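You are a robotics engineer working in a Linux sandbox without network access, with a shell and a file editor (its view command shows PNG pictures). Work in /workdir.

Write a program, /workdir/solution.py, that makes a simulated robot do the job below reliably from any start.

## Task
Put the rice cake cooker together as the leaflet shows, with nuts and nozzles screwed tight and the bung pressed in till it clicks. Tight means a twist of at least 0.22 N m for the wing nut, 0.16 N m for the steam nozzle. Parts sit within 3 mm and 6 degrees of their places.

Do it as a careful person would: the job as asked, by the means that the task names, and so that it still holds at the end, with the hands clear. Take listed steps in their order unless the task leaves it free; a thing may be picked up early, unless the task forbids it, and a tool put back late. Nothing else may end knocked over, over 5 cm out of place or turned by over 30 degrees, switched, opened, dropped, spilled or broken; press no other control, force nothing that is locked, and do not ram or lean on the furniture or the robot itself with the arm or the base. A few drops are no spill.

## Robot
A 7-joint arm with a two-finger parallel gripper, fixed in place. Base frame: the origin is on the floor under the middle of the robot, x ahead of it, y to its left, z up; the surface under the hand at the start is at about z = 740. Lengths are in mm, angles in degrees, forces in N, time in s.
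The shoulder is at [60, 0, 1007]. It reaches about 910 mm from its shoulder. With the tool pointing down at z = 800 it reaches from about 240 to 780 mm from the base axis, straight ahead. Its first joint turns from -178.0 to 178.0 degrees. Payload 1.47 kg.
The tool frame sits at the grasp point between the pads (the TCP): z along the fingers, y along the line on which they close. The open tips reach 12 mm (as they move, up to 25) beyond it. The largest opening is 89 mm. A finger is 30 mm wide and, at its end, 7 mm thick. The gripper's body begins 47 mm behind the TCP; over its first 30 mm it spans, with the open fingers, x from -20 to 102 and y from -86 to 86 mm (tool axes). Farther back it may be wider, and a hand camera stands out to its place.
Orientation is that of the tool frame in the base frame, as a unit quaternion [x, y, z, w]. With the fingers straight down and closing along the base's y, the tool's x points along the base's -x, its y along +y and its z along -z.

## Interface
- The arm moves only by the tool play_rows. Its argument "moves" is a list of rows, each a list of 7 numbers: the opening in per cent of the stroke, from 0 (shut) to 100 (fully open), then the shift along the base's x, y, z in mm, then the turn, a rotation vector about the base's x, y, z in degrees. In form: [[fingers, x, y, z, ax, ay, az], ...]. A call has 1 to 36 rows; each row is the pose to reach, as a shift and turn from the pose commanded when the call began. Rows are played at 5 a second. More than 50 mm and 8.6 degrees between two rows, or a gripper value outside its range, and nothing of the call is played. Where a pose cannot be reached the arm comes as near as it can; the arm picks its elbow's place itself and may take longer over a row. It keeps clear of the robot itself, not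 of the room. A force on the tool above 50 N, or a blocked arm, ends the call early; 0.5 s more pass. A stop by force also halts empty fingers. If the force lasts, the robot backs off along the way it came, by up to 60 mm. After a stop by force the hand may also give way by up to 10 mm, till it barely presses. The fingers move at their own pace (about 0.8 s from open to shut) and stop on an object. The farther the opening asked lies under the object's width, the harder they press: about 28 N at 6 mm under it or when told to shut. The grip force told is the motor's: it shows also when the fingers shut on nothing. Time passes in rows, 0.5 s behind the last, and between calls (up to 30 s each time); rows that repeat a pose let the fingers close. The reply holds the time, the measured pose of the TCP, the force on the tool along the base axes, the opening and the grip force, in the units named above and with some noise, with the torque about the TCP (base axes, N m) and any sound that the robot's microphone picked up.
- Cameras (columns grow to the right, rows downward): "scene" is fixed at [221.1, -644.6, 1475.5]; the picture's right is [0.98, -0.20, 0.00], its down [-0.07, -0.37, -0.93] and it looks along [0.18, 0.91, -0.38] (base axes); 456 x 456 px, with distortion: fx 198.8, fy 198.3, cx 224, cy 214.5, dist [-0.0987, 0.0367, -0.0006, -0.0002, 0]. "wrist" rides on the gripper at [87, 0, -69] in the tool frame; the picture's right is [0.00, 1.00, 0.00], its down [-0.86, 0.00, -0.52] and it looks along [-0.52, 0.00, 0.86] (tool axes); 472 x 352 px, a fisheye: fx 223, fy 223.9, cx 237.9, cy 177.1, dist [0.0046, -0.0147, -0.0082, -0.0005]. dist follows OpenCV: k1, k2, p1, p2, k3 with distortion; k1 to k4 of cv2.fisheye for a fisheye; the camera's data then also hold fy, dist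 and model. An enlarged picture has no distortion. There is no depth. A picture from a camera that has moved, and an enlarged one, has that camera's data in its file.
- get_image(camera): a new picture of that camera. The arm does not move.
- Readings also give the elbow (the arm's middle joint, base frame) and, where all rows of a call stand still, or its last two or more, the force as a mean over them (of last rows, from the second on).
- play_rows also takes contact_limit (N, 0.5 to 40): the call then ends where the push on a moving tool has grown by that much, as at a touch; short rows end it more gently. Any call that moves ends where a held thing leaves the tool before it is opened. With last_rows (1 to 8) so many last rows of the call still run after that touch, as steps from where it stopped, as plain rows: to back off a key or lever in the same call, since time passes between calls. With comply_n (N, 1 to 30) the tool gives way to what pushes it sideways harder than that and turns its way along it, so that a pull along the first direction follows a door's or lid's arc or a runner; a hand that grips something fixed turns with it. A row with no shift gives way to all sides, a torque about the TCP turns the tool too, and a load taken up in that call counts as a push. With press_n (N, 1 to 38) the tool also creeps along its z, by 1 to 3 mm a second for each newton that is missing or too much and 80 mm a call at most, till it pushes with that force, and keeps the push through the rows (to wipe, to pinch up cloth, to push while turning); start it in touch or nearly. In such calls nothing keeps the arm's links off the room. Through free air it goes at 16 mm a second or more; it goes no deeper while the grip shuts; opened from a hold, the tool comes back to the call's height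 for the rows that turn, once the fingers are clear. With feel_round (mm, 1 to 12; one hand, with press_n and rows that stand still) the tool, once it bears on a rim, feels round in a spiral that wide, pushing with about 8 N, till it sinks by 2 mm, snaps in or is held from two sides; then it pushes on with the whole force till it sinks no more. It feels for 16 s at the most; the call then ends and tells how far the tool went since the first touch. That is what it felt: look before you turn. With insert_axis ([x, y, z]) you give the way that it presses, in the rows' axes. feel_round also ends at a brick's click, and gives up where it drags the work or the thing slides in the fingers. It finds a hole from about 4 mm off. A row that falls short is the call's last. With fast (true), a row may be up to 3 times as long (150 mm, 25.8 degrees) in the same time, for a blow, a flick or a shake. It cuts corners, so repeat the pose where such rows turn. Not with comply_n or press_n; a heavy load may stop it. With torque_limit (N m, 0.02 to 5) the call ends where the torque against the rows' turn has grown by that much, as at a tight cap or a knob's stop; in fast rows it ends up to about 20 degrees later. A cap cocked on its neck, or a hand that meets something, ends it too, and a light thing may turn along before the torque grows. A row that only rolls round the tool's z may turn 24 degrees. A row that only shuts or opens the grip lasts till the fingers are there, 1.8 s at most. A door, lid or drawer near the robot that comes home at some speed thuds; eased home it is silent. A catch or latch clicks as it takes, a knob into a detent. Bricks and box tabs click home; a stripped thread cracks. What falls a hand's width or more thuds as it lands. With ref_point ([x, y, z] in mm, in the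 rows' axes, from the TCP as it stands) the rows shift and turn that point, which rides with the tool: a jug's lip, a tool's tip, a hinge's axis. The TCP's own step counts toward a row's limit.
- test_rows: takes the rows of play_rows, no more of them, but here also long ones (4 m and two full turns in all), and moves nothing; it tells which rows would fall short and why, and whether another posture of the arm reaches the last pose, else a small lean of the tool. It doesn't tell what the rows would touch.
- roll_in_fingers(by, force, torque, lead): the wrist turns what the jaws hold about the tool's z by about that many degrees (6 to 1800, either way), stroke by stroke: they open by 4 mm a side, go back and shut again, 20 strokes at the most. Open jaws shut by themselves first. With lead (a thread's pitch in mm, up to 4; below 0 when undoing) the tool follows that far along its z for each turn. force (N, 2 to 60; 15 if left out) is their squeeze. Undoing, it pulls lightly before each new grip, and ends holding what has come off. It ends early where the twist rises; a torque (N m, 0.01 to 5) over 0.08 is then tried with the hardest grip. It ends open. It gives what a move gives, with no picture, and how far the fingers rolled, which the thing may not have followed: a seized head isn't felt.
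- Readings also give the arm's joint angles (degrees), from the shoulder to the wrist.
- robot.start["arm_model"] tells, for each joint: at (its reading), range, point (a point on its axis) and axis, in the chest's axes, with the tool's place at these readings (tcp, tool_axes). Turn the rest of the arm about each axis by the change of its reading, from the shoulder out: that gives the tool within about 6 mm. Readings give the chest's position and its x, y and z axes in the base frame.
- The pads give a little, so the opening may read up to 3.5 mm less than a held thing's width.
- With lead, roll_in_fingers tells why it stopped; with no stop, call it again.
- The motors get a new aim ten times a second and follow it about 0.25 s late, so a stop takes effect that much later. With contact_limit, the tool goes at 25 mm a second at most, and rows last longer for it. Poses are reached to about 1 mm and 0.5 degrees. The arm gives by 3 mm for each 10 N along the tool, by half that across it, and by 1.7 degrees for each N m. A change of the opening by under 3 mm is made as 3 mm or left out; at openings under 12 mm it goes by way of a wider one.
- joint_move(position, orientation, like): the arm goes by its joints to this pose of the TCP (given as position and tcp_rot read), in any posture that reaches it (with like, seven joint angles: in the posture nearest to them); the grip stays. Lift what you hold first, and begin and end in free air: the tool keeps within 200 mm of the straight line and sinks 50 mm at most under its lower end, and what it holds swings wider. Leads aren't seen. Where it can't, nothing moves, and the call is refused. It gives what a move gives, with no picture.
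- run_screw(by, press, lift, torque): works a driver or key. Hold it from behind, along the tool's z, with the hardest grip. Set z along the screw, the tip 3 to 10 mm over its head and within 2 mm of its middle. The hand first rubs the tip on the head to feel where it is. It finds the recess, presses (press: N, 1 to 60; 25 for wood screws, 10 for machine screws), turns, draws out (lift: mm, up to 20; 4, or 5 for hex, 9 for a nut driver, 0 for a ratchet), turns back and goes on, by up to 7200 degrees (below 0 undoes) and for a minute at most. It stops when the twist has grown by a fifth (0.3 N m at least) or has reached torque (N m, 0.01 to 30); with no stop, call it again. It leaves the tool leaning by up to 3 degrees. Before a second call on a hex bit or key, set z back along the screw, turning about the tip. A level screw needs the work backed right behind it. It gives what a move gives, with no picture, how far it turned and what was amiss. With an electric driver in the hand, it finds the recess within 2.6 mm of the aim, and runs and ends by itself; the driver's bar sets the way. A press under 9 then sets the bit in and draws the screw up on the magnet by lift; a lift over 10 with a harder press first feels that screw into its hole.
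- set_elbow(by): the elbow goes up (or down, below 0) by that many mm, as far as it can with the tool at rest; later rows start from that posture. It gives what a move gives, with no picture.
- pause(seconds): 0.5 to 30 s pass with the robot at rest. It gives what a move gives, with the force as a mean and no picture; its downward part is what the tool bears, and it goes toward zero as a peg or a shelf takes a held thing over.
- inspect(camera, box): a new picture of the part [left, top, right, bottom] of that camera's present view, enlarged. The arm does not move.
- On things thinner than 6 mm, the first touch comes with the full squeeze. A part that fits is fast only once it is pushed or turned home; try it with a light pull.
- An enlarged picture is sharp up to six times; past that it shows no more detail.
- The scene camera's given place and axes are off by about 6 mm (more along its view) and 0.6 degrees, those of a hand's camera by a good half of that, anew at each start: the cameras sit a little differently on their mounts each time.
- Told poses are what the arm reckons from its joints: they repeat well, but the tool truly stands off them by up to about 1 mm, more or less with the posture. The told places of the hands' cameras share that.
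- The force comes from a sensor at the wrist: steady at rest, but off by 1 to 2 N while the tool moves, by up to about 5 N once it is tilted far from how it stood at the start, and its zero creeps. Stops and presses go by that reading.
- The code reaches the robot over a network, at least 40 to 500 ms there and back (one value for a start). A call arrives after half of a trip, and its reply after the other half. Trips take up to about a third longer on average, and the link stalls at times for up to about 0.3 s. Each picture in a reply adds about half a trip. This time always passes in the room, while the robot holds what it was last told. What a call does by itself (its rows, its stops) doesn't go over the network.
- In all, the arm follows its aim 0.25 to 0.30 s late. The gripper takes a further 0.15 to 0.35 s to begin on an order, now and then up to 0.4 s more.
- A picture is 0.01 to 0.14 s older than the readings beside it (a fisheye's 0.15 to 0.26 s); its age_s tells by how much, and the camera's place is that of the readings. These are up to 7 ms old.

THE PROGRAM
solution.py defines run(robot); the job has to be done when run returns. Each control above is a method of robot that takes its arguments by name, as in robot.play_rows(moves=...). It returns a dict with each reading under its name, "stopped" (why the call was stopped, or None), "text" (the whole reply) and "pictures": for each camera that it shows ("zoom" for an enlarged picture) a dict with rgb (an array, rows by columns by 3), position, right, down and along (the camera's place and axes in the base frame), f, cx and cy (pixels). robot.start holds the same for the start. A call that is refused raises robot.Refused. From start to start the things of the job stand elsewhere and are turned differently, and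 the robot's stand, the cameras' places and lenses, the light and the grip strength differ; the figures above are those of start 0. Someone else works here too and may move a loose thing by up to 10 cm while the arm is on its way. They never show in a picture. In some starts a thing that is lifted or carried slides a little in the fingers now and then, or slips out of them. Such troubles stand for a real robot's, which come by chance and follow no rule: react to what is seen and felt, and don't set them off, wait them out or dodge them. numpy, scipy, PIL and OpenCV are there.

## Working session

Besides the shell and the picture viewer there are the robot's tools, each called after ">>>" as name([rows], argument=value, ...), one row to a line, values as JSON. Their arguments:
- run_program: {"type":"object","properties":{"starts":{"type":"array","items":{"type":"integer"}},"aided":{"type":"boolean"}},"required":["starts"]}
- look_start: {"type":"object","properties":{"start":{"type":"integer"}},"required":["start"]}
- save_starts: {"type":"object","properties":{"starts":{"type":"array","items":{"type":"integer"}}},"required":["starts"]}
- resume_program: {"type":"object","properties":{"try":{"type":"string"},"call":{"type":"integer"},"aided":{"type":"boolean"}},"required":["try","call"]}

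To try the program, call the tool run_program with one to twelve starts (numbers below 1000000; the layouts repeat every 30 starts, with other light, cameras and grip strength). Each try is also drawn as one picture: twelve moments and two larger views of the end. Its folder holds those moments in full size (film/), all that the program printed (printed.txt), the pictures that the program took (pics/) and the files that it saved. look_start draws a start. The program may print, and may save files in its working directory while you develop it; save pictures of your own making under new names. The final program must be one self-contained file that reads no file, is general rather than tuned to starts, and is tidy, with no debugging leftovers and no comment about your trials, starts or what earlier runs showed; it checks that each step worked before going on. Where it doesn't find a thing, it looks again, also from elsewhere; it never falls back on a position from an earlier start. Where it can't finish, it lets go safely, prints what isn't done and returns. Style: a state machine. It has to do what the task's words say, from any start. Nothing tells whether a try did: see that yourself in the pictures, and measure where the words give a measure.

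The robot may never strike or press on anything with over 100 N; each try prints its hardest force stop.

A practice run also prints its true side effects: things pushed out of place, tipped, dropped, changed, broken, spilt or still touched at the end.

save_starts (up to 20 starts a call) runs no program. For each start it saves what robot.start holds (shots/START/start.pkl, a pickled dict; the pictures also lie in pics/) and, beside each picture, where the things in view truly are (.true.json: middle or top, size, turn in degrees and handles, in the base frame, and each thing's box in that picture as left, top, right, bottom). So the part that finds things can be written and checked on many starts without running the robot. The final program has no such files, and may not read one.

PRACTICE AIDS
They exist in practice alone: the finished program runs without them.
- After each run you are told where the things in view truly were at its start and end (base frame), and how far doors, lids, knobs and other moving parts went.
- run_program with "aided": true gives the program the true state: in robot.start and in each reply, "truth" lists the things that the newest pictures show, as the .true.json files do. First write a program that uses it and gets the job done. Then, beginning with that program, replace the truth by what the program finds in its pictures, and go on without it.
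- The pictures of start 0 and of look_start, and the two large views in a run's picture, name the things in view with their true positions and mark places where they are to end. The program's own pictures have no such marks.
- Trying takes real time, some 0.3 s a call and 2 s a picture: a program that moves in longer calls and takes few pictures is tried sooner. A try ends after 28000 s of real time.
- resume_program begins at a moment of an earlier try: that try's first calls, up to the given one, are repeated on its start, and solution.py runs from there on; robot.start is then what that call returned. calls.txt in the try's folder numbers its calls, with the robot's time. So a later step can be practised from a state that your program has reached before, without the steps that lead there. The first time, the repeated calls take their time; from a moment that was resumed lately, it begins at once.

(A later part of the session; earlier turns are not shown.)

```bash
cd /workdir; ls; ls src dev tmp runs | head -150; wc -l src/*; cat src/a_geom.py src/b_parts.py
```

```text
data
dev
pics
runs
shots
solution.py
src
start0
tmp
dev:
base0.py
c1.py
e1.py
e10.py
e11.py
e12.py
e13.py
e14.py
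e15.py
e16.py
e17.py
e18.py
e19.py
e2.py
e20.py
e21.py
e22.py
e3.py
e4.py
e5.py
e6.py
e7.py
e8.py
e9.py
fit0.py

runs:
002_start0
003_start0
004_start0
005_start0
006_start0
007_start0
008_start0
009_start0
010_start0
011_start0
012_start0
013_start0
014_start0
015_start0
016_start0
017_start0
018_start0
019_start0
020_start0
021_start0
022_start0
023_start0
024_start0
025_start0
026_start0
027_start0
028_start0
028_start1
028_start2
028_start3
029_start10
029_start11
029_start12
029_start13
029_start14
029_start15
029_start4
029_start5
029_start6
029_start7
029_start8
029_start9
030_start16
030_start17
030_start18
030_start19

src:
a_geom.py
b_parts.py
c_vision.py
d_arm.py
e_plan.py

tmp:
P0.pkl
P1.pkl
a.png
b.png
g1.py
g2.py
g3.py
g4.py
g5.py
ld.py
m_scene0.png
m_scene1.png
m_wrist0.png
m_wrist1.png
mm.py
mont.py
o1
o2
reach.py
s1.py
s2.py
s3.py
stats.py
t1.py
t2.py
t3.py
t4.py
t5.py
t6.py
  145 src/a_geom.py
  174 src/b_parts.py
  427 src/c_vision.py
   99 src/d_arm.py
  216 src/e_plan.py
 1061 total
"""Puts the rice cake cooker together: plate, ring, lid, wing nuts, nozzles, bung, tubes.

Lengths are in mm and angles in degrees. A pose is a 4 x 4 matrix in the base frame.
"""
import functools
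import itertools

import cv2
import numpy as np
from scipy.optimize import least_squares
from scipy.spatial.transform import Rotation

TABLE = 740.0
SHOULDER = np.array([60.0, 0.0, 1007.0])
X, Y, Z = np.eye(3)


class Trouble(Exception):
    """A step did not go as planned."""


# ---------------------------------------------------------------- geometry

def unit(v):
    v = np.asarray(v, float)
    return v / np.linalg.norm(v)


def wrap(angle, period=360):
    return (angle + period / 2) % period - period / 2


def heading(angle):
    return np.array([np.cos(np.radians(angle)), np.sin(np.radians(angle)), 0.0])


def bearing(v):
    return float(np.degrees(np.arctan2(v[1], v[0])))


def polar(azimuth, radius, z):
    """A point given round the shoulder's axis."""
    return heading(azimuth) * radius + [SHOULDER[0], SHOULDER[1], z]


def azimuth_of(point):
    return bearing(point - SHOULDER)


def flat(v):
    return float(np.hypot(v[0], v[1]))


def shift(v):
    pose = np.eye(4)
    pose[:3, 3] = v
    return pose


def turn(axis, angle=1.0):
    """The pose turned by angle times the length of axis."""
    pose = np.eye(4)
    pose[:3, :3] = cv2.Rodrigues(np.radians(angle) * np.asarray(axis, float))[0]
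    return pose


def turn_about(point, axis, angle=1.0):
    return shift(point) @ turn(axis, angle) @ shift(-np.asarray(point, float))


def inverse(pose):
    return np.linalg.inv(pose)


def apply(pose, points):
    return np.asarray(points, float) @ pose[:3, :3].T + pose[:3, 3]


def place_of(pose):
    return pose[:3, 3].copy()


def rotation_between(a, b):
    """The rotation vector, in base axes, that takes pose a to pose b."""
    return Rotation.from_matrix(b[:3, :3] @ a[:3, :3].T).as_rotvec(degrees=True)


def angle_between(u, v):
    return float(np.degrees(np.arccos(np.clip(unit(u) @ unit(v), -1, 1))))


def tool_pose(point, camera_side, lean=0.0, toward=0.0):
    """Fingers down at point, camera on that side, then leant so that the tips point toward a bearing."""
    return shift(point) @ turn(heading(toward - 90), lean) @ turn(Z, camera_side) @ turn(X, 180)


def circle(centre, radius, count):
    angles = np.linspace(0, 2 * np.pi, count, endpoint=False)
    return np.asarray(centre, float) + radius * np.c_[np.cos(angles), np.sin(angles), 0 * angles]


class Kinematics:
    """The arm as seven joint axes, from the model that the robot tells."""

    def __init__(self, start):
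        model, chest = start["arm_model"], np.array(start["chest position"], float)
        self.rest = np.array(model["at"], float)
        self.limits = np.array(model["range"], float)
        self.points = np.array(model["point"], float) + chest
        self.axes = np.array([unit(axis) for axis in model["axis"]])
        self.tool = shift(np.array(model["tcp"]) + chest)
        self.tool[:3, :3] = Rotation.from_matrix(np.array(model["tool_axes"]).T).as_matrix()

    def forward(self, joints):
        """The tool's pose, and a point and the direction of each joint axis."""
        rotation, offset, points, axes = np.eye(3), np.zeros(3), [], []
        for point, axis, angle in zip(self.points, self.axes, np.radians(joints - self.rest)):
            points.append(rotation @ point + offset)
            axes.append(rotation @ axis)
            rotation = rotation @ cv2.Rodrigues(axis * angle)[0]
            offset = points[-1] - rotation @ point
        pose = shift(offset)
        pose[:3, :3] = rotation
        return pose @ self.tool, np.array(points), np.array(axes)

    def solve(self, goal, seed=None):
        """Joint angles for the goal, with the elbow up and every joint off its limits, or None."""
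        if np.linalg.norm(apply(goal, [0, 0, -247]) - SHOULDER) > 730:
            return None
        joints = np.array([azimuth_of(place_of(goal)), 10, 0, 70, 0, 60, 0] if seed is None else seed, float)
        if seed is None:
            joints[6] = rotation_between(self.forward(joints)[0], goal) @ -Z
        for step in range(40):
            pose, points, axes = self.forward(joints)
            error = np.r_[(goal[:3, 3] - pose[:3, 3]) / 300, cv2.Rodrigues(goal[:3, :3] @ pose[:3, :3].T)[0].ravel()]
            swing = -np.radians(joints[2]) * 0.7 * (seed is None and step < 20)
            if np.linalg.norm(error) < 5e-4 and abs(swing) < 0.01:
                inside = (joints > self.limits[:, 0] + 4) & (joints < self.limits[:, 1] - 4)
                return joints if inside.all() and joints[3] < 150 else None
            jacobian = np.vstack([np.cross(axes, pose[:3, 3] - points).T / 300, axes.T])
            back = jacobian.T @ np.linalg.inv(jacobian @ jacobian.T + 1e-4 * np.eye(6))
            change = back @ error + (np.eye(7) - back @ jacobian)[:, 2] * swing
            joints = joints + np.degrees(change) * min(1, 0.5 / np.abs(change).max())
            joints[[4, 6]] = wrap(joints[[4, 6]])
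        return None


# ---------------------------------------------------------------- the parts and the hand

def turned(*profile, at=(0, 0)):
    """Points of a convex solid of revolution, from (radius, height) pairs."""
    return np.vstack([circle([*at, z], r, 36 if r > 30 else 20) for r, z in profile])


def block(xs, ys, zs, step=1000):
    """Points on the faces of a box."""
    grids = [np.linspace(min(a), max(a), int(np.ceil(np.ptp(a) / step)) + 1) for a in (xs, ys, zs)]
    points = np.stack(np.meshgrid(*grids), -1).reshape(-1, 3)
    return points[((points == points.min(0)) | (points == points.max(0))).any(1)]


def rim(radius, z, at=(0, 0)):
    """A round edge, as rows of a point and a tangent."""
    spokes = circle([0, 0, 0], 1, int(12 + radius))
    return np.c_[spokes * radius + [*at, z], np.cross(Z, spokes)]


def ridge(a, b, count):
    """A straight edge, as rows of a point and a tangent."""
    a, b = np.array(a, float), np.array(b, float)
    return np.c_[a + (np.arange(count)[:, None] + 0.5) / count * (b - a), np.tile(unit(b - a), (count, 1))]


def ears(half_width, reach, z):
    return [edge for s in (-1, 1) for edge in (
        ridge([-half_width + 2, s * reach, z], [half_width - 2, s * reach, z], 6),
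        ridge([-half_width, s * 91, z], [-half_width, s * (reach - 2), z], 6),
        ridge([half_width, s * 91, z], [half_width, s * (reach - 2), z], 6))]


class Kind:
    """A part's shape, in a frame with the origin under its middle and z up.

    solids are convex pieces, rims are sharp edges seen from above, outlined picks the
    solids whose silhouettes count as edges, marks are the round patches (tone, inner radius,
    outer radius, height) that give it away, tilts are the ways it can rest, and period is
    the turn after which it looks the same (0 for a round part).
    """

    def __init__(self, name, marks, solids, rims=(), outlined=slice(None), tilts=(0,), period=0):
        self.name, self.marks, self.solids, self.period = name, marks, solids, period
        self.rims = np.vstack([np.zeros((0, 6)), *rims])
        self.outlined = solids[outlined]
        self.points = np.vstack(solids)
        self.middle = np.array([0, 0, self.points[:, 2].max() / 2])
        self.radius = np.linalg.norm(self.points - self.middle, axis=1).max()
        self.tilts = tilts

    def resting(self, point, yaw=0.0, tilt=0.0):
        """Its pose on the table with its middle over point; if it lies, its top points along yaw."""
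        pose = turn(Z, yaw) @ turn(Y, tilt) @ shift(-self.middle)
        return shift([point[0], point[1], TABLE - apply(pose, self.points)[:, 2].min()]) @ pose


WING = [(8.3, 3.5), (17, 8), (19.7, 15.7), (17, 22.5), (11.2, 21.3), (7, 11)]
STUDS = [(0, -100), (0, 100)]
SPIGOTS = [(-50, 0), (0, 0), (50, 0)]
FILLER = (-112, 0)

DRUM = Kind(
    "drum", [("grey", 68, 86, 99)],
    [*(turned((3.8, 107), (3.8, 119), at=at) for at in STUDS), turned((72, 0), (72, 96)), turned((86, 96), (86, 100)),
     *(block((-11, 11), (s * 88, s * 110), (94, 98)) for s in (-1, 1)), turned((14, 55), (14, 99), at=FILLER),
     block((-100, -72), (-8, 8), (55, 75)), *(block((72, 120), (0, s * 32), (60, 85)) for s in (-1, 1))],
    [rim(86, 99.3), rim(68, 103), rim(14, 99, FILLER), rim(8.5, 99, FILLER), *ears(11, 110, 98)],
    slice(0, 2), period=360)
PLATE = Kind(
    "splash plate", [("grey", 15, 65, 32)],
    [turned((9.7, 77), (9.7, 92)), turned((2.8, 32), (2.8, 77)), turned((65, 0), (65, 32))],
    [rim(65, 32)], slice(0, 2))
RING = Kind("sealing ring", [("red", 70, 85, 8)], [turned((85, 0), (85, 8))], [rim(85, 8), rim(70, 8)], slice(0, 0))
LID = Kind(
    "lid", [("grey", 0, 86, 4)],
    [*(turned((11, 12), (11, 22.7), at=at) for at in SPIGOTS), *(turned((5.7, 23), (5.7, 30), at=at) for at in SPIGOTS),
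     turned((86, 0), (86, 3)), turned((70, 3), (50, 8), (20, 11)),
     *(block((-13, 13), (s * 86, s * 112), (0, 3)) for s in (-1, 1))],
    [rim(86, 3), *ears(13, 112, 3), *(rim(4.4, 3, at) for at in STUDS), *(rim(2.5, 30, at) for at in SPIGOTS)],
    slice(0, 3), period=180)
NUT = Kind(
    "wing nut", [("grey", 0, 15, 10)],
    [turned((8.5, 0), (8.5, 11)), *(np.array([(x, s * r, z) for r, z in WING for x in (-2.2, 2.2)]) for s in (-1, 1))],
    tilts=(0, 90), period=180)
NOZZLE = Kind(
    "steam nozzle", [("brass", 0, 13, 12)],
    [turned((13, 0), (13, 13.5)), turned((9.5, 13.5), (9.5, 30), (5.7, 40))], tilts=(0, 101.5))
BUNG = Kind(
    "bung", [("tan", 0, 12, 24)],
    [turned((8.5, 0), (8.5, 12)), turned((13, 12), (13, 27), (10, 30))], tilts=(0, 90))
TUBE = Kind(
    "bamboo tube", [("purple", 0, 16, 55), ("tan", 8, 16, 110)],
    [turned((14.5, 0), (14.5, 110))], [rim(14.5, 110), rim(10, 110)], tilts=(0, 90))
COUNTS = {DRUM: 1, RING: 1, LID: 1, PLATE: 1, TUBE: 3, NOZZLE: 3, BUNG: 1, NUT: 2}


class Thing:
    """A part where it is believed to be."""

    def __init__(self, kind, pose):
        self.kind, self.pose = kind, pose

    @property
    def middle(self):
        return apply(self.pose, self.kind.middle)

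    @property
    def tilt(self):
        return angle_between(self.pose[:3, 2], Z)

    @property
    def yaw(self):
        return bearing(self.pose[:3, 1]) - 90

    def solids(self):
        return [apply(self.pose, solid) for solid in self.kind.solids]

    def posts(self):
        """Upright cylinders round its solids, as rows of x, y, radius, bottom, top."""
        rows = []
        for points in self.solids():
            low, high = points.min(0), points.max(0)
            centre = (low + high)[:2] / 2
            rows.append([*centre, np.linalg.norm(points[:, :2] - centre, axis=1).max(), low[2], high[2]])
        return np.array(rows)


class Leaflet:
    """The card that leans back on the table; its frame has x along the foot and y toward the back."""
    HALF_WIDTH, HEIGHT, LEAN_BACK, DEPTH = 210, 266, 134, 193

    def __init__(self, pose):
        self.pose = pose

    def solids(self):
        side = [(0, 0), (self.LEAN_BACK, self.HEIGHT), (self.DEPTH, 0)]
        return [apply(self.pose, [(s * self.HALF_WIDTH, y, z) for y, z in side for s in (-1, 1)])]

    def distances(self, points):
        x, y, z = apply(inverse(self.pose), points).T
        face = (z * self.LEAN_BACK - y * self.HEIGHT) / np.hypot(self.LEAN_BACK, self.HEIGHT)
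        return np.max([np.abs(x) - self.HALF_WIDTH, face, z - self.HEIGHT], axis=0)


CAMERA_PLACE = np.array([87.0, 0.0, -69.0])
CAMERA_AXIS = unit([-0.5174, 0.0, 0.8558])
STROKE = 88.8


def finger_reach(opening):
    """How far the tips stand beyond the TCP."""
    return float(np.interp(opening, [0, 20, 40, 60, 75, STROKE], [24.3, 25, 24, 21, 17, 12]))


def finger_solids(opening):
    tip, inner = finger_reach(opening), opening / 2
    return [solid for s in (-1, 1) for solid in (
        block((-15, 15), (s * inner, s * (inner + 7)), (tip - 13, tip), 7.5),
        block((-15, 15), (s * inner, s * (inner + 14)), (tip - 36, tip - 13), 8),
        block((-15, 15), (s * inner, s * (inner + 24)), (tip - 52, tip - 36), 10),
        block((-18, 18), (s * inner, s * (inner + 38)), (tip - 85, tip - 52), 12))]


BODY_SOLIDS = [block((-25, 25), (-52, 52), (-75, -45), 13), block((-38, 38), (-52, 52), (-150, -75), 15),
               block((-57, -33), (-18, 18), (-118, -78), 12)]
CAMERA_SOLIDS = [block((76, 110), (-15, 15), (-98, -62), 12), block((38, 96), (-12, 12), (-150, -98), 13)]


@functools.lru_cache
def hand_points(opening):
    return np.vstack(finger_solids(opening) + BODY_SOLIDS + CAMERA_SOLIDS)
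```

```bash
cd /workdir; cat src/c_vision.py
```

```text
# ---------------------------------------------------------------- pictures

def ramp(values, low, high):
    return np.clip((values - low) / (high - low), 0, 1)


def log_tones(rgb):
    """Per pixel: warmth (red against green), yellowness and brightness, all as logarithms."""
    red, green, blue = cv2.split(np.log(cv2.GaussianBlur(rgb.astype(np.float32), (0, 0), 0.8) + 6))
    return np.dstack([red - green + 0.35 * (blue - green), green - blue, green])


def white_point(rgb):
    """The warmth and yellowness that this camera gives to grey things."""
    tones = log_tones(rgb)
    tones, white = tones[tones[..., 2] > 4.2][:, :2], np.array([0.01, 0.07])
    for width in (0.13, 0.07, 0.07):
        white = np.median(tones[(np.abs(tones - white) < (width, 0.22)).all(axis=1)], axis=0)
    return white


class Lens:
    """What is learnt about the wrist camera: how it sits on its mount, and its colour cast."""

    def __init__(self, start):
        shot = start["pictures"]["wrist"]
        self.focus, self.centre = shot["f"], np.array([shot["cx"], shot["cy"]])
        self.size = np.array(shot["rgb"].shape[1::-1])
        self.white = white_point(shot["rgb"])
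        self.mount = np.zeros(6)
        tool = shift(start["position"])
        tool[:3, :3] = Rotation.from_quat(start["tcp_rot"]).as_matrix()
        self.on_tool = inverse(tool) @ camera_pose(shot)

    def box(self, tool, points):
        """The square of the fisheye's view that takes in these points, as far as it can."""
        low, high = np.zeros(2), self.size * (1, 0.9)
        if points is not None:
            x, y, z = apply(inverse(tool @ self.on_tool), points).T
            spread = np.hypot(x, y) + 1e-9
            pixels = self.centre + np.c_[x, y] * (self.focus * np.arctan2(spread, z) / spread)[:, None]
            low, high = np.maximum(pixels.min(0), 0), np.minimum(pixels.max(0), self.size)
        half = np.clip((high - low).max() / 2, 40, 150)
        centre = np.clip((low + high) / 2, half, self.size - half)
        return [int(v) for v in (*(centre - half), *(centre + half))]


def camera_pose(shot):
    pose = shift(shot["position"])
    pose[:3, :3] = Rotation.from_matrix(np.array([shot["right"], shot["down"], shot["along"]]).T).as_matrix()
    return pose


def nudge(values):
    """A small change of pose: three shifts, then a rotation vector."""
    return shift(values[:3]) @ turn(values[3:])


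class Picture:
    """An enlarged wrist picture, split into the tones of the parts."""

    def __init__(self, shot, lens, opening):
        self.lens, self.told = lens, camera_pose(shot)
        self.tool = self.told @ inverse(lens.on_tool)
        self.matrix = np.array([[shot["f"], 0, shot["cx"]], [0, shot["f"], shot["cy"]], [0, 0, 1]])
        self.rgb = shot["rgb"]
        self.smooth = cv2.GaussianBlur(np.sqrt(self.rgb.astype(np.float32) * 255), (0, 0), 0.8)
        warm, yellow, light = cv2.split(log_tones(self.rgb))
        warm, yellow = warm - lens.white[0], yellow - lens.white[1]
        wood = ramp(warm, 0.06, 0.13) * ramp(-warm, -0.44, -0.36) * ramp(yellow, -0.06, 0.02) * ramp(-yellow, -1.05, -0.85)
        light -= np.median(light[wood > 0.9]) if wood.mean() > 0.05 else 4.4
        wood *= ramp(light, -1.2, -0.8)
        self.tones = {
            "wood": wood,
            "other": 1 - wood,
            "grey": ramp(-warm, -0.12, -0.06) * ramp(-yellow, -0.24, -0.14) * ramp(light, -0.9, -0.4),
            "red": ramp(warm, 0.38, 0.5) * ramp(yellow, -0.1, 0),
            "brass": np.maximum(ramp(-warm, -0.17, -0.1) * ramp(yellow, 0.3, 0.45), ramp(yellow, 0.85, 1.05)),
            "tan": ramp(-warm, -0.14, -0.08) * ramp(yellow, 0.12, 0.2) * ramp(-yellow, -0.6, -0.45) * ramp(light, 0, 0.3),
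            "purple": ramp(warm, 0.08, 0.16) * ramp(-yellow, 0.05, 0.2) * ramp(light, -1.7, -1.3)}
        self.tones = {name: layer.astype(np.float32) for name, layer in self.tones.items()}
        self.fingers = self.cover([apply(self.tool, solid) for solid in finger_solids(opening) + BODY_SOLIDS], 3)

    @property
    def camera(self):
        return self.told @ nudge(self.lens.mount)

    def project(self, points, camera=None):
        seen = apply(inverse(self.camera if camera is None else camera), points)
        return (seen / np.maximum(seen[:, 2:], 5) @ self.matrix.T)[:, :2]

    def cover(self, solids, margin):
        """1 where the solids, grown by margin mm, are seen."""
        mask = np.zeros(self.rgb.shape[:2], np.uint8)
        for points in solids:
            depths = apply(inverse(self.camera), points)[:, 2]
            if (depths > 10).sum() > 2:
                hull = cv2.convexHull(np.round(self.project(points[depths > 10])).astype(np.int32))
                cv2.fillConvexPoly(mask, hull, 1)
                cv2.polylines(mask, [hull], True, 1, 1 + int(2 * margin * self.matrix[0, 0] / max(depths.mean(), 80)))
        return mask

    def open_view(self, others, margin=3):
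        """1 where neither the hand nor those things are in the picture."""
        solids = [solid for thing in others for solid in thing.solids()]
        return 1 - (self.fingers | self.cover(solids, margin)).astype(np.float32)

    def from_above(self, layer, grid, height):
        """The layer laid onto a level grid at that height, and 0 off the picture."""
        plane = np.array([[grid.cell, 0, grid.corner[0]], [0, grid.cell, grid.corner[1]], [0, 0, height], [0, 0, 1]])
        seen = inverse(self.camera)[:3] @ plane
        columns, rows = grid.size
        ahead = seen[2, 0] * np.arange(columns) + seen[2, 1] * np.arange(rows)[:, None] + seen[2, 2] > 0
        flags = cv2.INTER_LINEAR | cv2.WARP_INVERSE_MAP
        return cv2.warpPerspective(layer, self.matrix @ seen, grid.size, flags=flags) * ahead

    def find_edges(self, points, tangents, reach):
        """The nearest strong edge across each point, within reach pixels: places, normals, strengths."""
        pixels = self.project(points)
        along = self.project(points + 0.1 * tangents) - pixels
        along /= np.linalg.norm(along, axis=1, keepdims=True) + 1e-12
        normals = np.c_[along[:, 1], -along[:, 0]]
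        offsets = np.arange(-reach - 1, reach + 1.01, 0.5)
        line = pixels[:, None] + offsets[:, None] * normals[:, None]
        profile = sum(cv2.remap(self.smooth, (line + k * along[:, None]).astype(np.float32), None, cv2.INTER_LINEAR,
                                borderMode=cv2.BORDER_REPLICATE) for k in (-1.5, 0, 1.5)) / 3
        slope = np.linalg.norm(profile[:, 2:] - profile[:, :-2], axis=2)
        before, middle, after, offsets = slope[:, :-2], slope[:, 1:-1], slope[:, 2:], offsets[2:-2]
        peaks = middle * (middle >= after) * (middle > before)
        best = np.arange(len(points)), np.argmax(peaks * np.exp(-(offsets / reach) ** 2), axis=1)
        curve = np.minimum(before[best] - 2 * middle[best] + after[best], -1e-6)
        found = offsets[best[1]] + np.clip(0.25 * (before[best] - after[best]) / curve, -0.5, 0.5)
        return pixels + found[:, None] * normals, normals, peaks[best]


class Grid:
    """Square cells on a level plane."""

    def __init__(self, centre, half_sizes, cell):
        counts = np.ceil(np.broadcast_to(half_sizes, 2) / cell).astype(int)
        self.cell, self.size = cell, tuple(int(n) for n in 2 * counts + 1)
        self.corner = np.asarray(centre[:2], float) - counts * cell

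    def cells(self, points):
        return (np.asarray(points)[..., :2] - self.corner) / self.cell

    def peak(self, scores):
        _, score, _, cell = cv2.minMaxLoc(scores)
        return score, np.array([*(self.corner + np.array(cell) * self.cell), TABLE])

    def annulus(self, inner, outer):
        steps = np.arange(-int(outer / self.cell), int(outer / self.cell) + 1) * self.cell
        radii = np.hypot(steps, steps[:, None])
        kernel = ((radii >= inner) & (radii <= outer)).astype(np.float32)
        return kernel / kernel.sum()


def correlate(layer, kernel):
    return cv2.filter2D(layer, -1, kernel, borderType=cv2.BORDER_CONSTANT)


# ---------------------------------------------------------------- fitting shapes to pictures

def in_sight(points, eye, posts):
    """Whether the line from each point to the eye passes all the posts."""
    if not len(posts):
        return np.ones(len(points), bool)
    way = eye - points
    centre = posts[:, :2] - points[:, None, :2]
    enter = np.maximum((posts[:, 3] + 0.3 - points[:, 2:]) / way[:, 2:], 0)
    leave = np.minimum((posts[:, 4] - 1.2 - points[:, 2:]) / way[:, 2:], 1)
    nearest = np.einsum("pqk,pk->pq", centre, way[:, :2]) / (way[:, :2] ** 2).sum(1, keepdims=True).clip(1e-6)
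    gaps = np.linalg.norm(np.clip(nearest, enter, leave)[..., None] * way[:, None, :2] - centre, axis=2)
    return ~((enter < leave) & (gaps < posts[:, 2] - 0.5)).any(1)


def outline(picture, solids):
    """The solids' joint silhouette, as rows of a point and a tangent."""
    corners = [picture.project(points).astype(np.float32) for points in solids]
    orders = [cv2.convexHull(pixels, returnPoints=False).ravel() for pixels in corners]
    hulls = [pixels[order] for pixels, order in zip(corners, orders)]
    rows = [np.zeros((0, 6))]
    for points, order, own in zip(solids, orders, hulls):
        for a, b in zip(points[order], np.roll(points[order], -1, axis=0)):
            edge = ridge(a, b, max(1, int(np.linalg.norm(b - a) / 2)))
            rows.append(edge[[all(hull is own or cv2.pointPolygonTest(hull, tuple(pixel), True) < -1.5 for hull in hulls)
                              for pixel in picture.project(edge[:, :3])]])
    return np.vstack(rows)


def visible_edges(picture, things, others):
    """The things' edges that the picture should show, and their share of all edges."""
    eye, shown, total = place_of(picture.camera), [], 0
    for thing in things:
        rims = thing.kind.rims if thing.tilt < 45 else thing.kind.rims[:0]
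        rims = np.c_[apply(thing.pose, rims[:, :3]), rims[:, 3:] @ thing.pose[:3, :3].T]
        edges = np.vstack([rims, outline(picture, [apply(thing.pose, solid) for solid in thing.kind.outlined])])
        posts = [other.posts() for other in [*things, *others] if other is not thing]
        shown.append(edges[in_sight(edges[:, :3], eye, np.vstack([np.zeros((0, 5)), *posts]))])
        total += len(edges)
    edges = np.vstack(shown)
    columns, rows = np.round(picture.project(edges[:, :3])).astype(int).T
    height, width = picture.fingers.shape
    inside = (columns > 3) & (columns < width - 4) & (rows > 3) & (rows < height - 4)
    edges = edges[inside][picture.fingers[rows[inside], columns[inside]] == 0]
    return edges, len(edges) / total


def fit_edges(pictures, things, others, spreads, reaches=(4, 2.5, 1.5, 1), frame=None, calibrate=False):
    """Moves the things, as one body, onto their edges in the pictures.

    spreads says how far they may move along and round each axis of frame; reaches are the
    search widths in mm. With calibrate the camera's mount is fitted too. Returns the share
    of the visible edge points that found an edge, and how many these were.
    """
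    lens = pictures[0].lens
    frame = shift(things[0].middle) if frame is None else frame
    spreads = np.r_[spreads, np.array([4, 4, 8, 0.5, 0.5, 0.5]) * calibrate]
    free, values = spreads > 0, np.zeros(12)
    poses, mount = [thing.pose for thing in things], lens.mount

    def motion(values):
        return frame @ nudge(values[:6]) @ inverse(frame)

    def misses(chosen):
        trial = values.copy()
        trial[free] = chosen
        move = motion(trial) @ inverse(motion(values))
        return np.concatenate([0.3 * chosen / spreads[free]] + [
            ((picture.project(apply(move, points), picture.told @ nudge(mount + trial[6:])) - found) * normals).sum(1) / scale
            for picture, points, found, normals, scale in matches])

    for reach in reaches:
        matches, expected = [], 0
        for picture in pictures:
            edges, _ = visible_edges(picture, things, others)
            if len(edges):
                scale = picture.matrix[0, 0] / np.linalg.norm(edges[:, :3].mean(0) - place_of(picture.camera))
                found, normals, strengths = picture.find_edges(edges[:, :3], edges[:, 3:], max(2.0, reach * scale))
                strong = strengths > 4
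                matches.append((picture, edges[strong, :3], found[strong], normals[strong], scale))
                expected += len(edges)
        if sum(len(match[1]) for match in matches) < 12:
            return 0.0, 0
        result = least_squares(misses, values[free], loss="cauchy", f_scale=reach / 4, max_nfev=12)
        values[free] = result.x
        lens.mount = mount + values[6:]
        for thing, pose in zip(things, poses):
            thing.pose = motion(values) @ pose
    hits = int((np.abs(result.fun[free.sum():]) < 0.6 * reaches[-1]).sum())
    return hits / expected, hits


ON_TABLE = (10, 10, 0, 0, 0, 15)


def evidence(picture, kind):
    """How much each pixel looks like a small part of that kind."""
    if kind is TUBE:
        return picture.tones["other"] * (1 - picture.tones["grey"])
    return np.maximum(picture.tones[kind.marks[0][0]], 0.5 * picture.tones["other"])


def match_silhouette(pictures, kind, point, reach, others):
    """The resting pose within reach of point whose silhouette suits the pictures best, and its score."""
    grid, best = Grid(point, reach + 1.6 * kind.radius + 8, 1.0), (-1.0, None)
    stencil = Grid(point, 1.6 * kind.radius + 6, 1.0)
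    within = Grid(point, reach + 1.6 * kind.radius + 8, 1.0).cells(point)
    near = np.hypot(np.arange(grid.size[0]) - within[0], np.arange(grid.size[1])[:, None] - within[1]) <= reach
    views = [(picture, (evidence(picture, kind) - 0.4) * picture.open_view(others), picture.open_view(others))
             for picture in pictures]
    for tilt in kind.tilts:
        height = apply(kind.resting(point, 0, tilt), kind.middle)[2]
        layers = [(place_of(picture.camera), picture.from_above(layer, grid, height), picture.from_above(seen, grid, height))
                  for picture, layer, seen in views]
        period = kind.period if tilt % 180 == 0 else 360
        for yaw in np.arange(0, max(period, 1), 10):
            solids = Thing(kind, kind.resting(point, yaw, tilt)).solids()
            total, weight = 0, 0
            for eye, layer, seen in layers:
                mask = np.zeros(stencil.size[::-1], np.uint8)
                for points in solids:
                    shadow = eye + (points - eye) * (eye[2] - height) / (eye[2] - points[:, 2:])
                    cv2.fillConvexPoly(mask, cv2.convexHull(np.round(16 * stencil.cells(shadow) - 0.5).astype(np.int32)), 1, shift=4)
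                inside = mask.astype(np.float32)
                band = cv2.dilate(inside, cv2.getStructuringElement(cv2.MORPH_ELLIPSE, (11, 11))) - inside
                total = total + correlate(layer, inside / inside.sum() - band / band.sum())
                weight = weight + correlate(seen, (inside / inside.sum() + band / band.sum()) / 2)
            score, found = grid.peak(total / np.maximum(weight, 0.8) * near)
            if score > best[0]:
                best = score, Thing(kind, kind.resting(found, yaw, tilt))
    return best


def match_yaw(pictures, things):
    """Turns the things round the first one's axis until its ears, filler and handle show."""
    first = things[0]
    ends = [(0, s * y, 3 if first.kind is LID else 98) for s in (-1, 1) for y in (94, 98, 102, 106)]
    spots = np.array([(x + dx, y, z) for x, y, z in ends for dx in (-8, 0, 8)], float)
    if first.kind is DRUM:
        spots = np.vstack([spots, circle([*FILLER, 99], 11, 20)])
    views = [(picture, picture.tones["grey"] - picture.tones["wood"], picture.open_view([])) for picture in pictures]

    def score(yaw):
        total = 0
        for picture, layer, seen in views:
            for side, weight in ((0, 1), (-14, -0.5), (14, -0.5)):
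                pixels = picture.project(apply(first.pose @ turn(Z, yaw + side), spots)).astype(np.float32)[None]
                total += weight * cv2.remap(layer * seen, pixels, None, cv2.INTER_LINEAR).sum()
        return total

    move = turn_about(place_of(first.pose), Z, max(np.arange(0, first.kind.period, 2), key=score))
    for thing in things:
        thing.pose = move @ thing.pose


# ---------------------------------------------------------------- the table as a whole

TABLE_GRID = Grid((350, 0), (750, 1100), 3.0)


def mosaic(pictures, tone, height, others=()):
    """The tone on a level plane, averaged over the pictures, and how well each cell was seen."""
    total = weight = 0
    for picture in pictures:
        rows, columns = np.indices(picture.fingers.shape)
        rays = np.dstack([columns, rows, np.ones_like(rows)]) @ (picture.camera[:3, :3] @ inverse(picture.matrix)).T
        steep = (np.clip(-rays[..., 2] / np.linalg.norm(rays, axis=2), 0, 1) ** 4).astype(np.float32)
        seen = picture.open_view(others, 6) * steep
        total = total + picture.from_above(picture.tones[tone] * seen, TABLE_GRID, height)
        weight = weight + picture.from_above(seen, TABLE_GRID, height)
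    return total / np.maximum(weight, 0.1), weight


def table_top(pictures):
    """The cells of the table, whatever stands on it, and those where bare wood was seen."""
    wood = (mosaic(pictures, "wood", TABLE)[0] > 0.6).astype(np.uint8)
    wood = cv2.morphologyEx(wood, cv2.MORPH_OPEN, np.ones((3, 3), np.uint8))
    broad = cv2.morphologyEx(wood, cv2.MORPH_OPEN, np.ones((9, 9), np.uint8))
    count, labels, stats, _ = cv2.connectedComponentsWithStats(cv2.dilate(broad, np.ones((41, 41), np.uint8)))
    if count < 2:
        raise Trouble("the table is not in view")
    cells = cv2.findNonZero(broad * (labels == 1 + np.argmax(stats[1:, cv2.CC_STAT_AREA])))
    top = np.zeros_like(wood)
    cv2.fillConvexPoly(top, cv2.convexHull(cells), 1)
    return top, wood & top


class Floor:
    """All that lies beyond the table's edges, as strips level with the table."""

    def __init__(self, top):
        cells = cv2.approxPolyDP(cv2.convexHull(cv2.findNonZero(top)), 1, True)[:, 0]
        corners = np.c_[cells * TABLE_GRID.cell + TABLE_GRID.corner, np.full(len(cells), TABLE)]
        self.strips = []
        for a, b in zip(corners, np.roll(corners, -1, axis=0)):
            out = np.cross(unit(b - a), Z)
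            out *= np.sign(out @ (a - corners.mean(0)))
            self.strips.append(np.array([p + out * d for p in np.linspace(a, b, 25) for d in (2, 60, 120)]))

    def solids(self):
        return self.strips


def find_leaflet(pictures):
    """The leaflet, by its foot: a straight pale edge with wood before it and at both ends."""
    coarse = [cv2.resize(mosaic(pictures, tone, TABLE)[0], None, fx=0.5, fy=0.5, interpolation=cv2.INTER_AREA)
              for tone in ("grey", "wood")]
    cell, half = 2 * TABLE_GRID.cell, Leaflet.HALF_WIDTH
    steps = np.arange(-46, 47) * cell
    rows, columns = np.indices(coarse[0].shape)
    places = np.dstack([columns, rows]) * cell + TABLE_GRID.corner + cell / 4
    best = 0.0, None
    for yaw in np.arange(-180, 180, 3):
        along, back = heading(yaw)[:2], heading(yaw + 90)[:2]
        x, y = (steps * way[0] + steps[:, None] * way[1] for way in (along, back))
        patches = ((np.abs(x) < half) & (y > 0) & (y < 36), (np.abs(x) < half) & (y < 0) & (y > -36),
                   (np.abs(np.abs(x) - half - 30) < 25) & (np.abs(y) < 15))
        card, before, ends = (patch.astype(np.float32) / patch.sum() for patch in patches)
        scores = (correlate(coarse[0], card) + correlate(coarse[1], before + ends)) / 3
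        _, score, _, (column, row) = cv2.minMaxLoc(scores * ((places - SHOULDER[:2]) @ back > 400))
        if score > best[0]:
            best = score, Leaflet(shift([*places[row, column], TABLE]) @ turn(Z, yaw))
    return best[1] if best[0] > 0.78 else None


def find_disc(pictures, kind, foot, others, top):
    """The best place for a big round part with its foot at that height, and its score."""
    tone, inner, outer, height = kind.marks[0]
    scores = correlate(mosaic(pictures, tone, foot + height, others)[0], TABLE_GRID.annulus(inner + 2, outer - 2))
    scores -= correlate(mosaic(pictures, tone, foot + height)[0], TABLE_GRID.annulus(outer + 4, outer + 16))
    return TABLE_GRID.peak(scores * top)


def best_views(pictures, point, others, count=2):
    """The pictures that show the point most nearly from above."""
    def merit(picture):
        pixels = picture.project(circle(point, 25, 12)).astype(np.float32)[None]
        share = cv2.remap(picture.open_view(others), pixels, None, cv2.INTER_NEAREST).mean()
        return share * unit(place_of(picture.camera) - point)[2] ** 3

    merits = [merit(picture) for picture in pictures]
    return [pictures[k] for k in np.argsort(merits)[::-1][:count] if merits[k] >= 0.5 * max(merits)]


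def find_small(pictures, kind, count, others, top):
    """Up to count small parts of a kind: blobs of its tone, checked by their silhouettes."""
    scores, found = 0, []
    for tone, inner, outer, height in kind.marks:
        layer = mosaic(pictures, tone, TABLE + height, others)[0]
        blob = correlate(layer, TABLE_GRID.annulus(inner, outer)) - correlate(layer, TABLE_GRID.annulus(outer + 12, outer + 24))
        scores = scores + blob.clip(0) * top
    for _ in range(count + 3):
        score, point = TABLE_GRID.peak(scores)
        if score < 0.06:
            break
        cv2.circle(scores, tuple(int(c) for c in np.round(TABLE_GRID.cells(point))), int(30 / TABLE_GRID.cell), 0, -1)
        views = best_views(pictures, point + kind.middle, others)
        found.append((*match_silhouette(views, kind, point, 30 if kind is TUBE else 12, others), score))
    kept = []
    for score, thing, blob in sorted(found, key=lambda pair: -pair[0]):
        DEBUG.append((kind.name, round(score, 2), round(blob, 2), np.round(thing.middle)))
        if score > 0.3 and all(flat(thing.middle - other.middle) > 22 for other in kept):
            kept.append(thing)
    return kept[:count]
```

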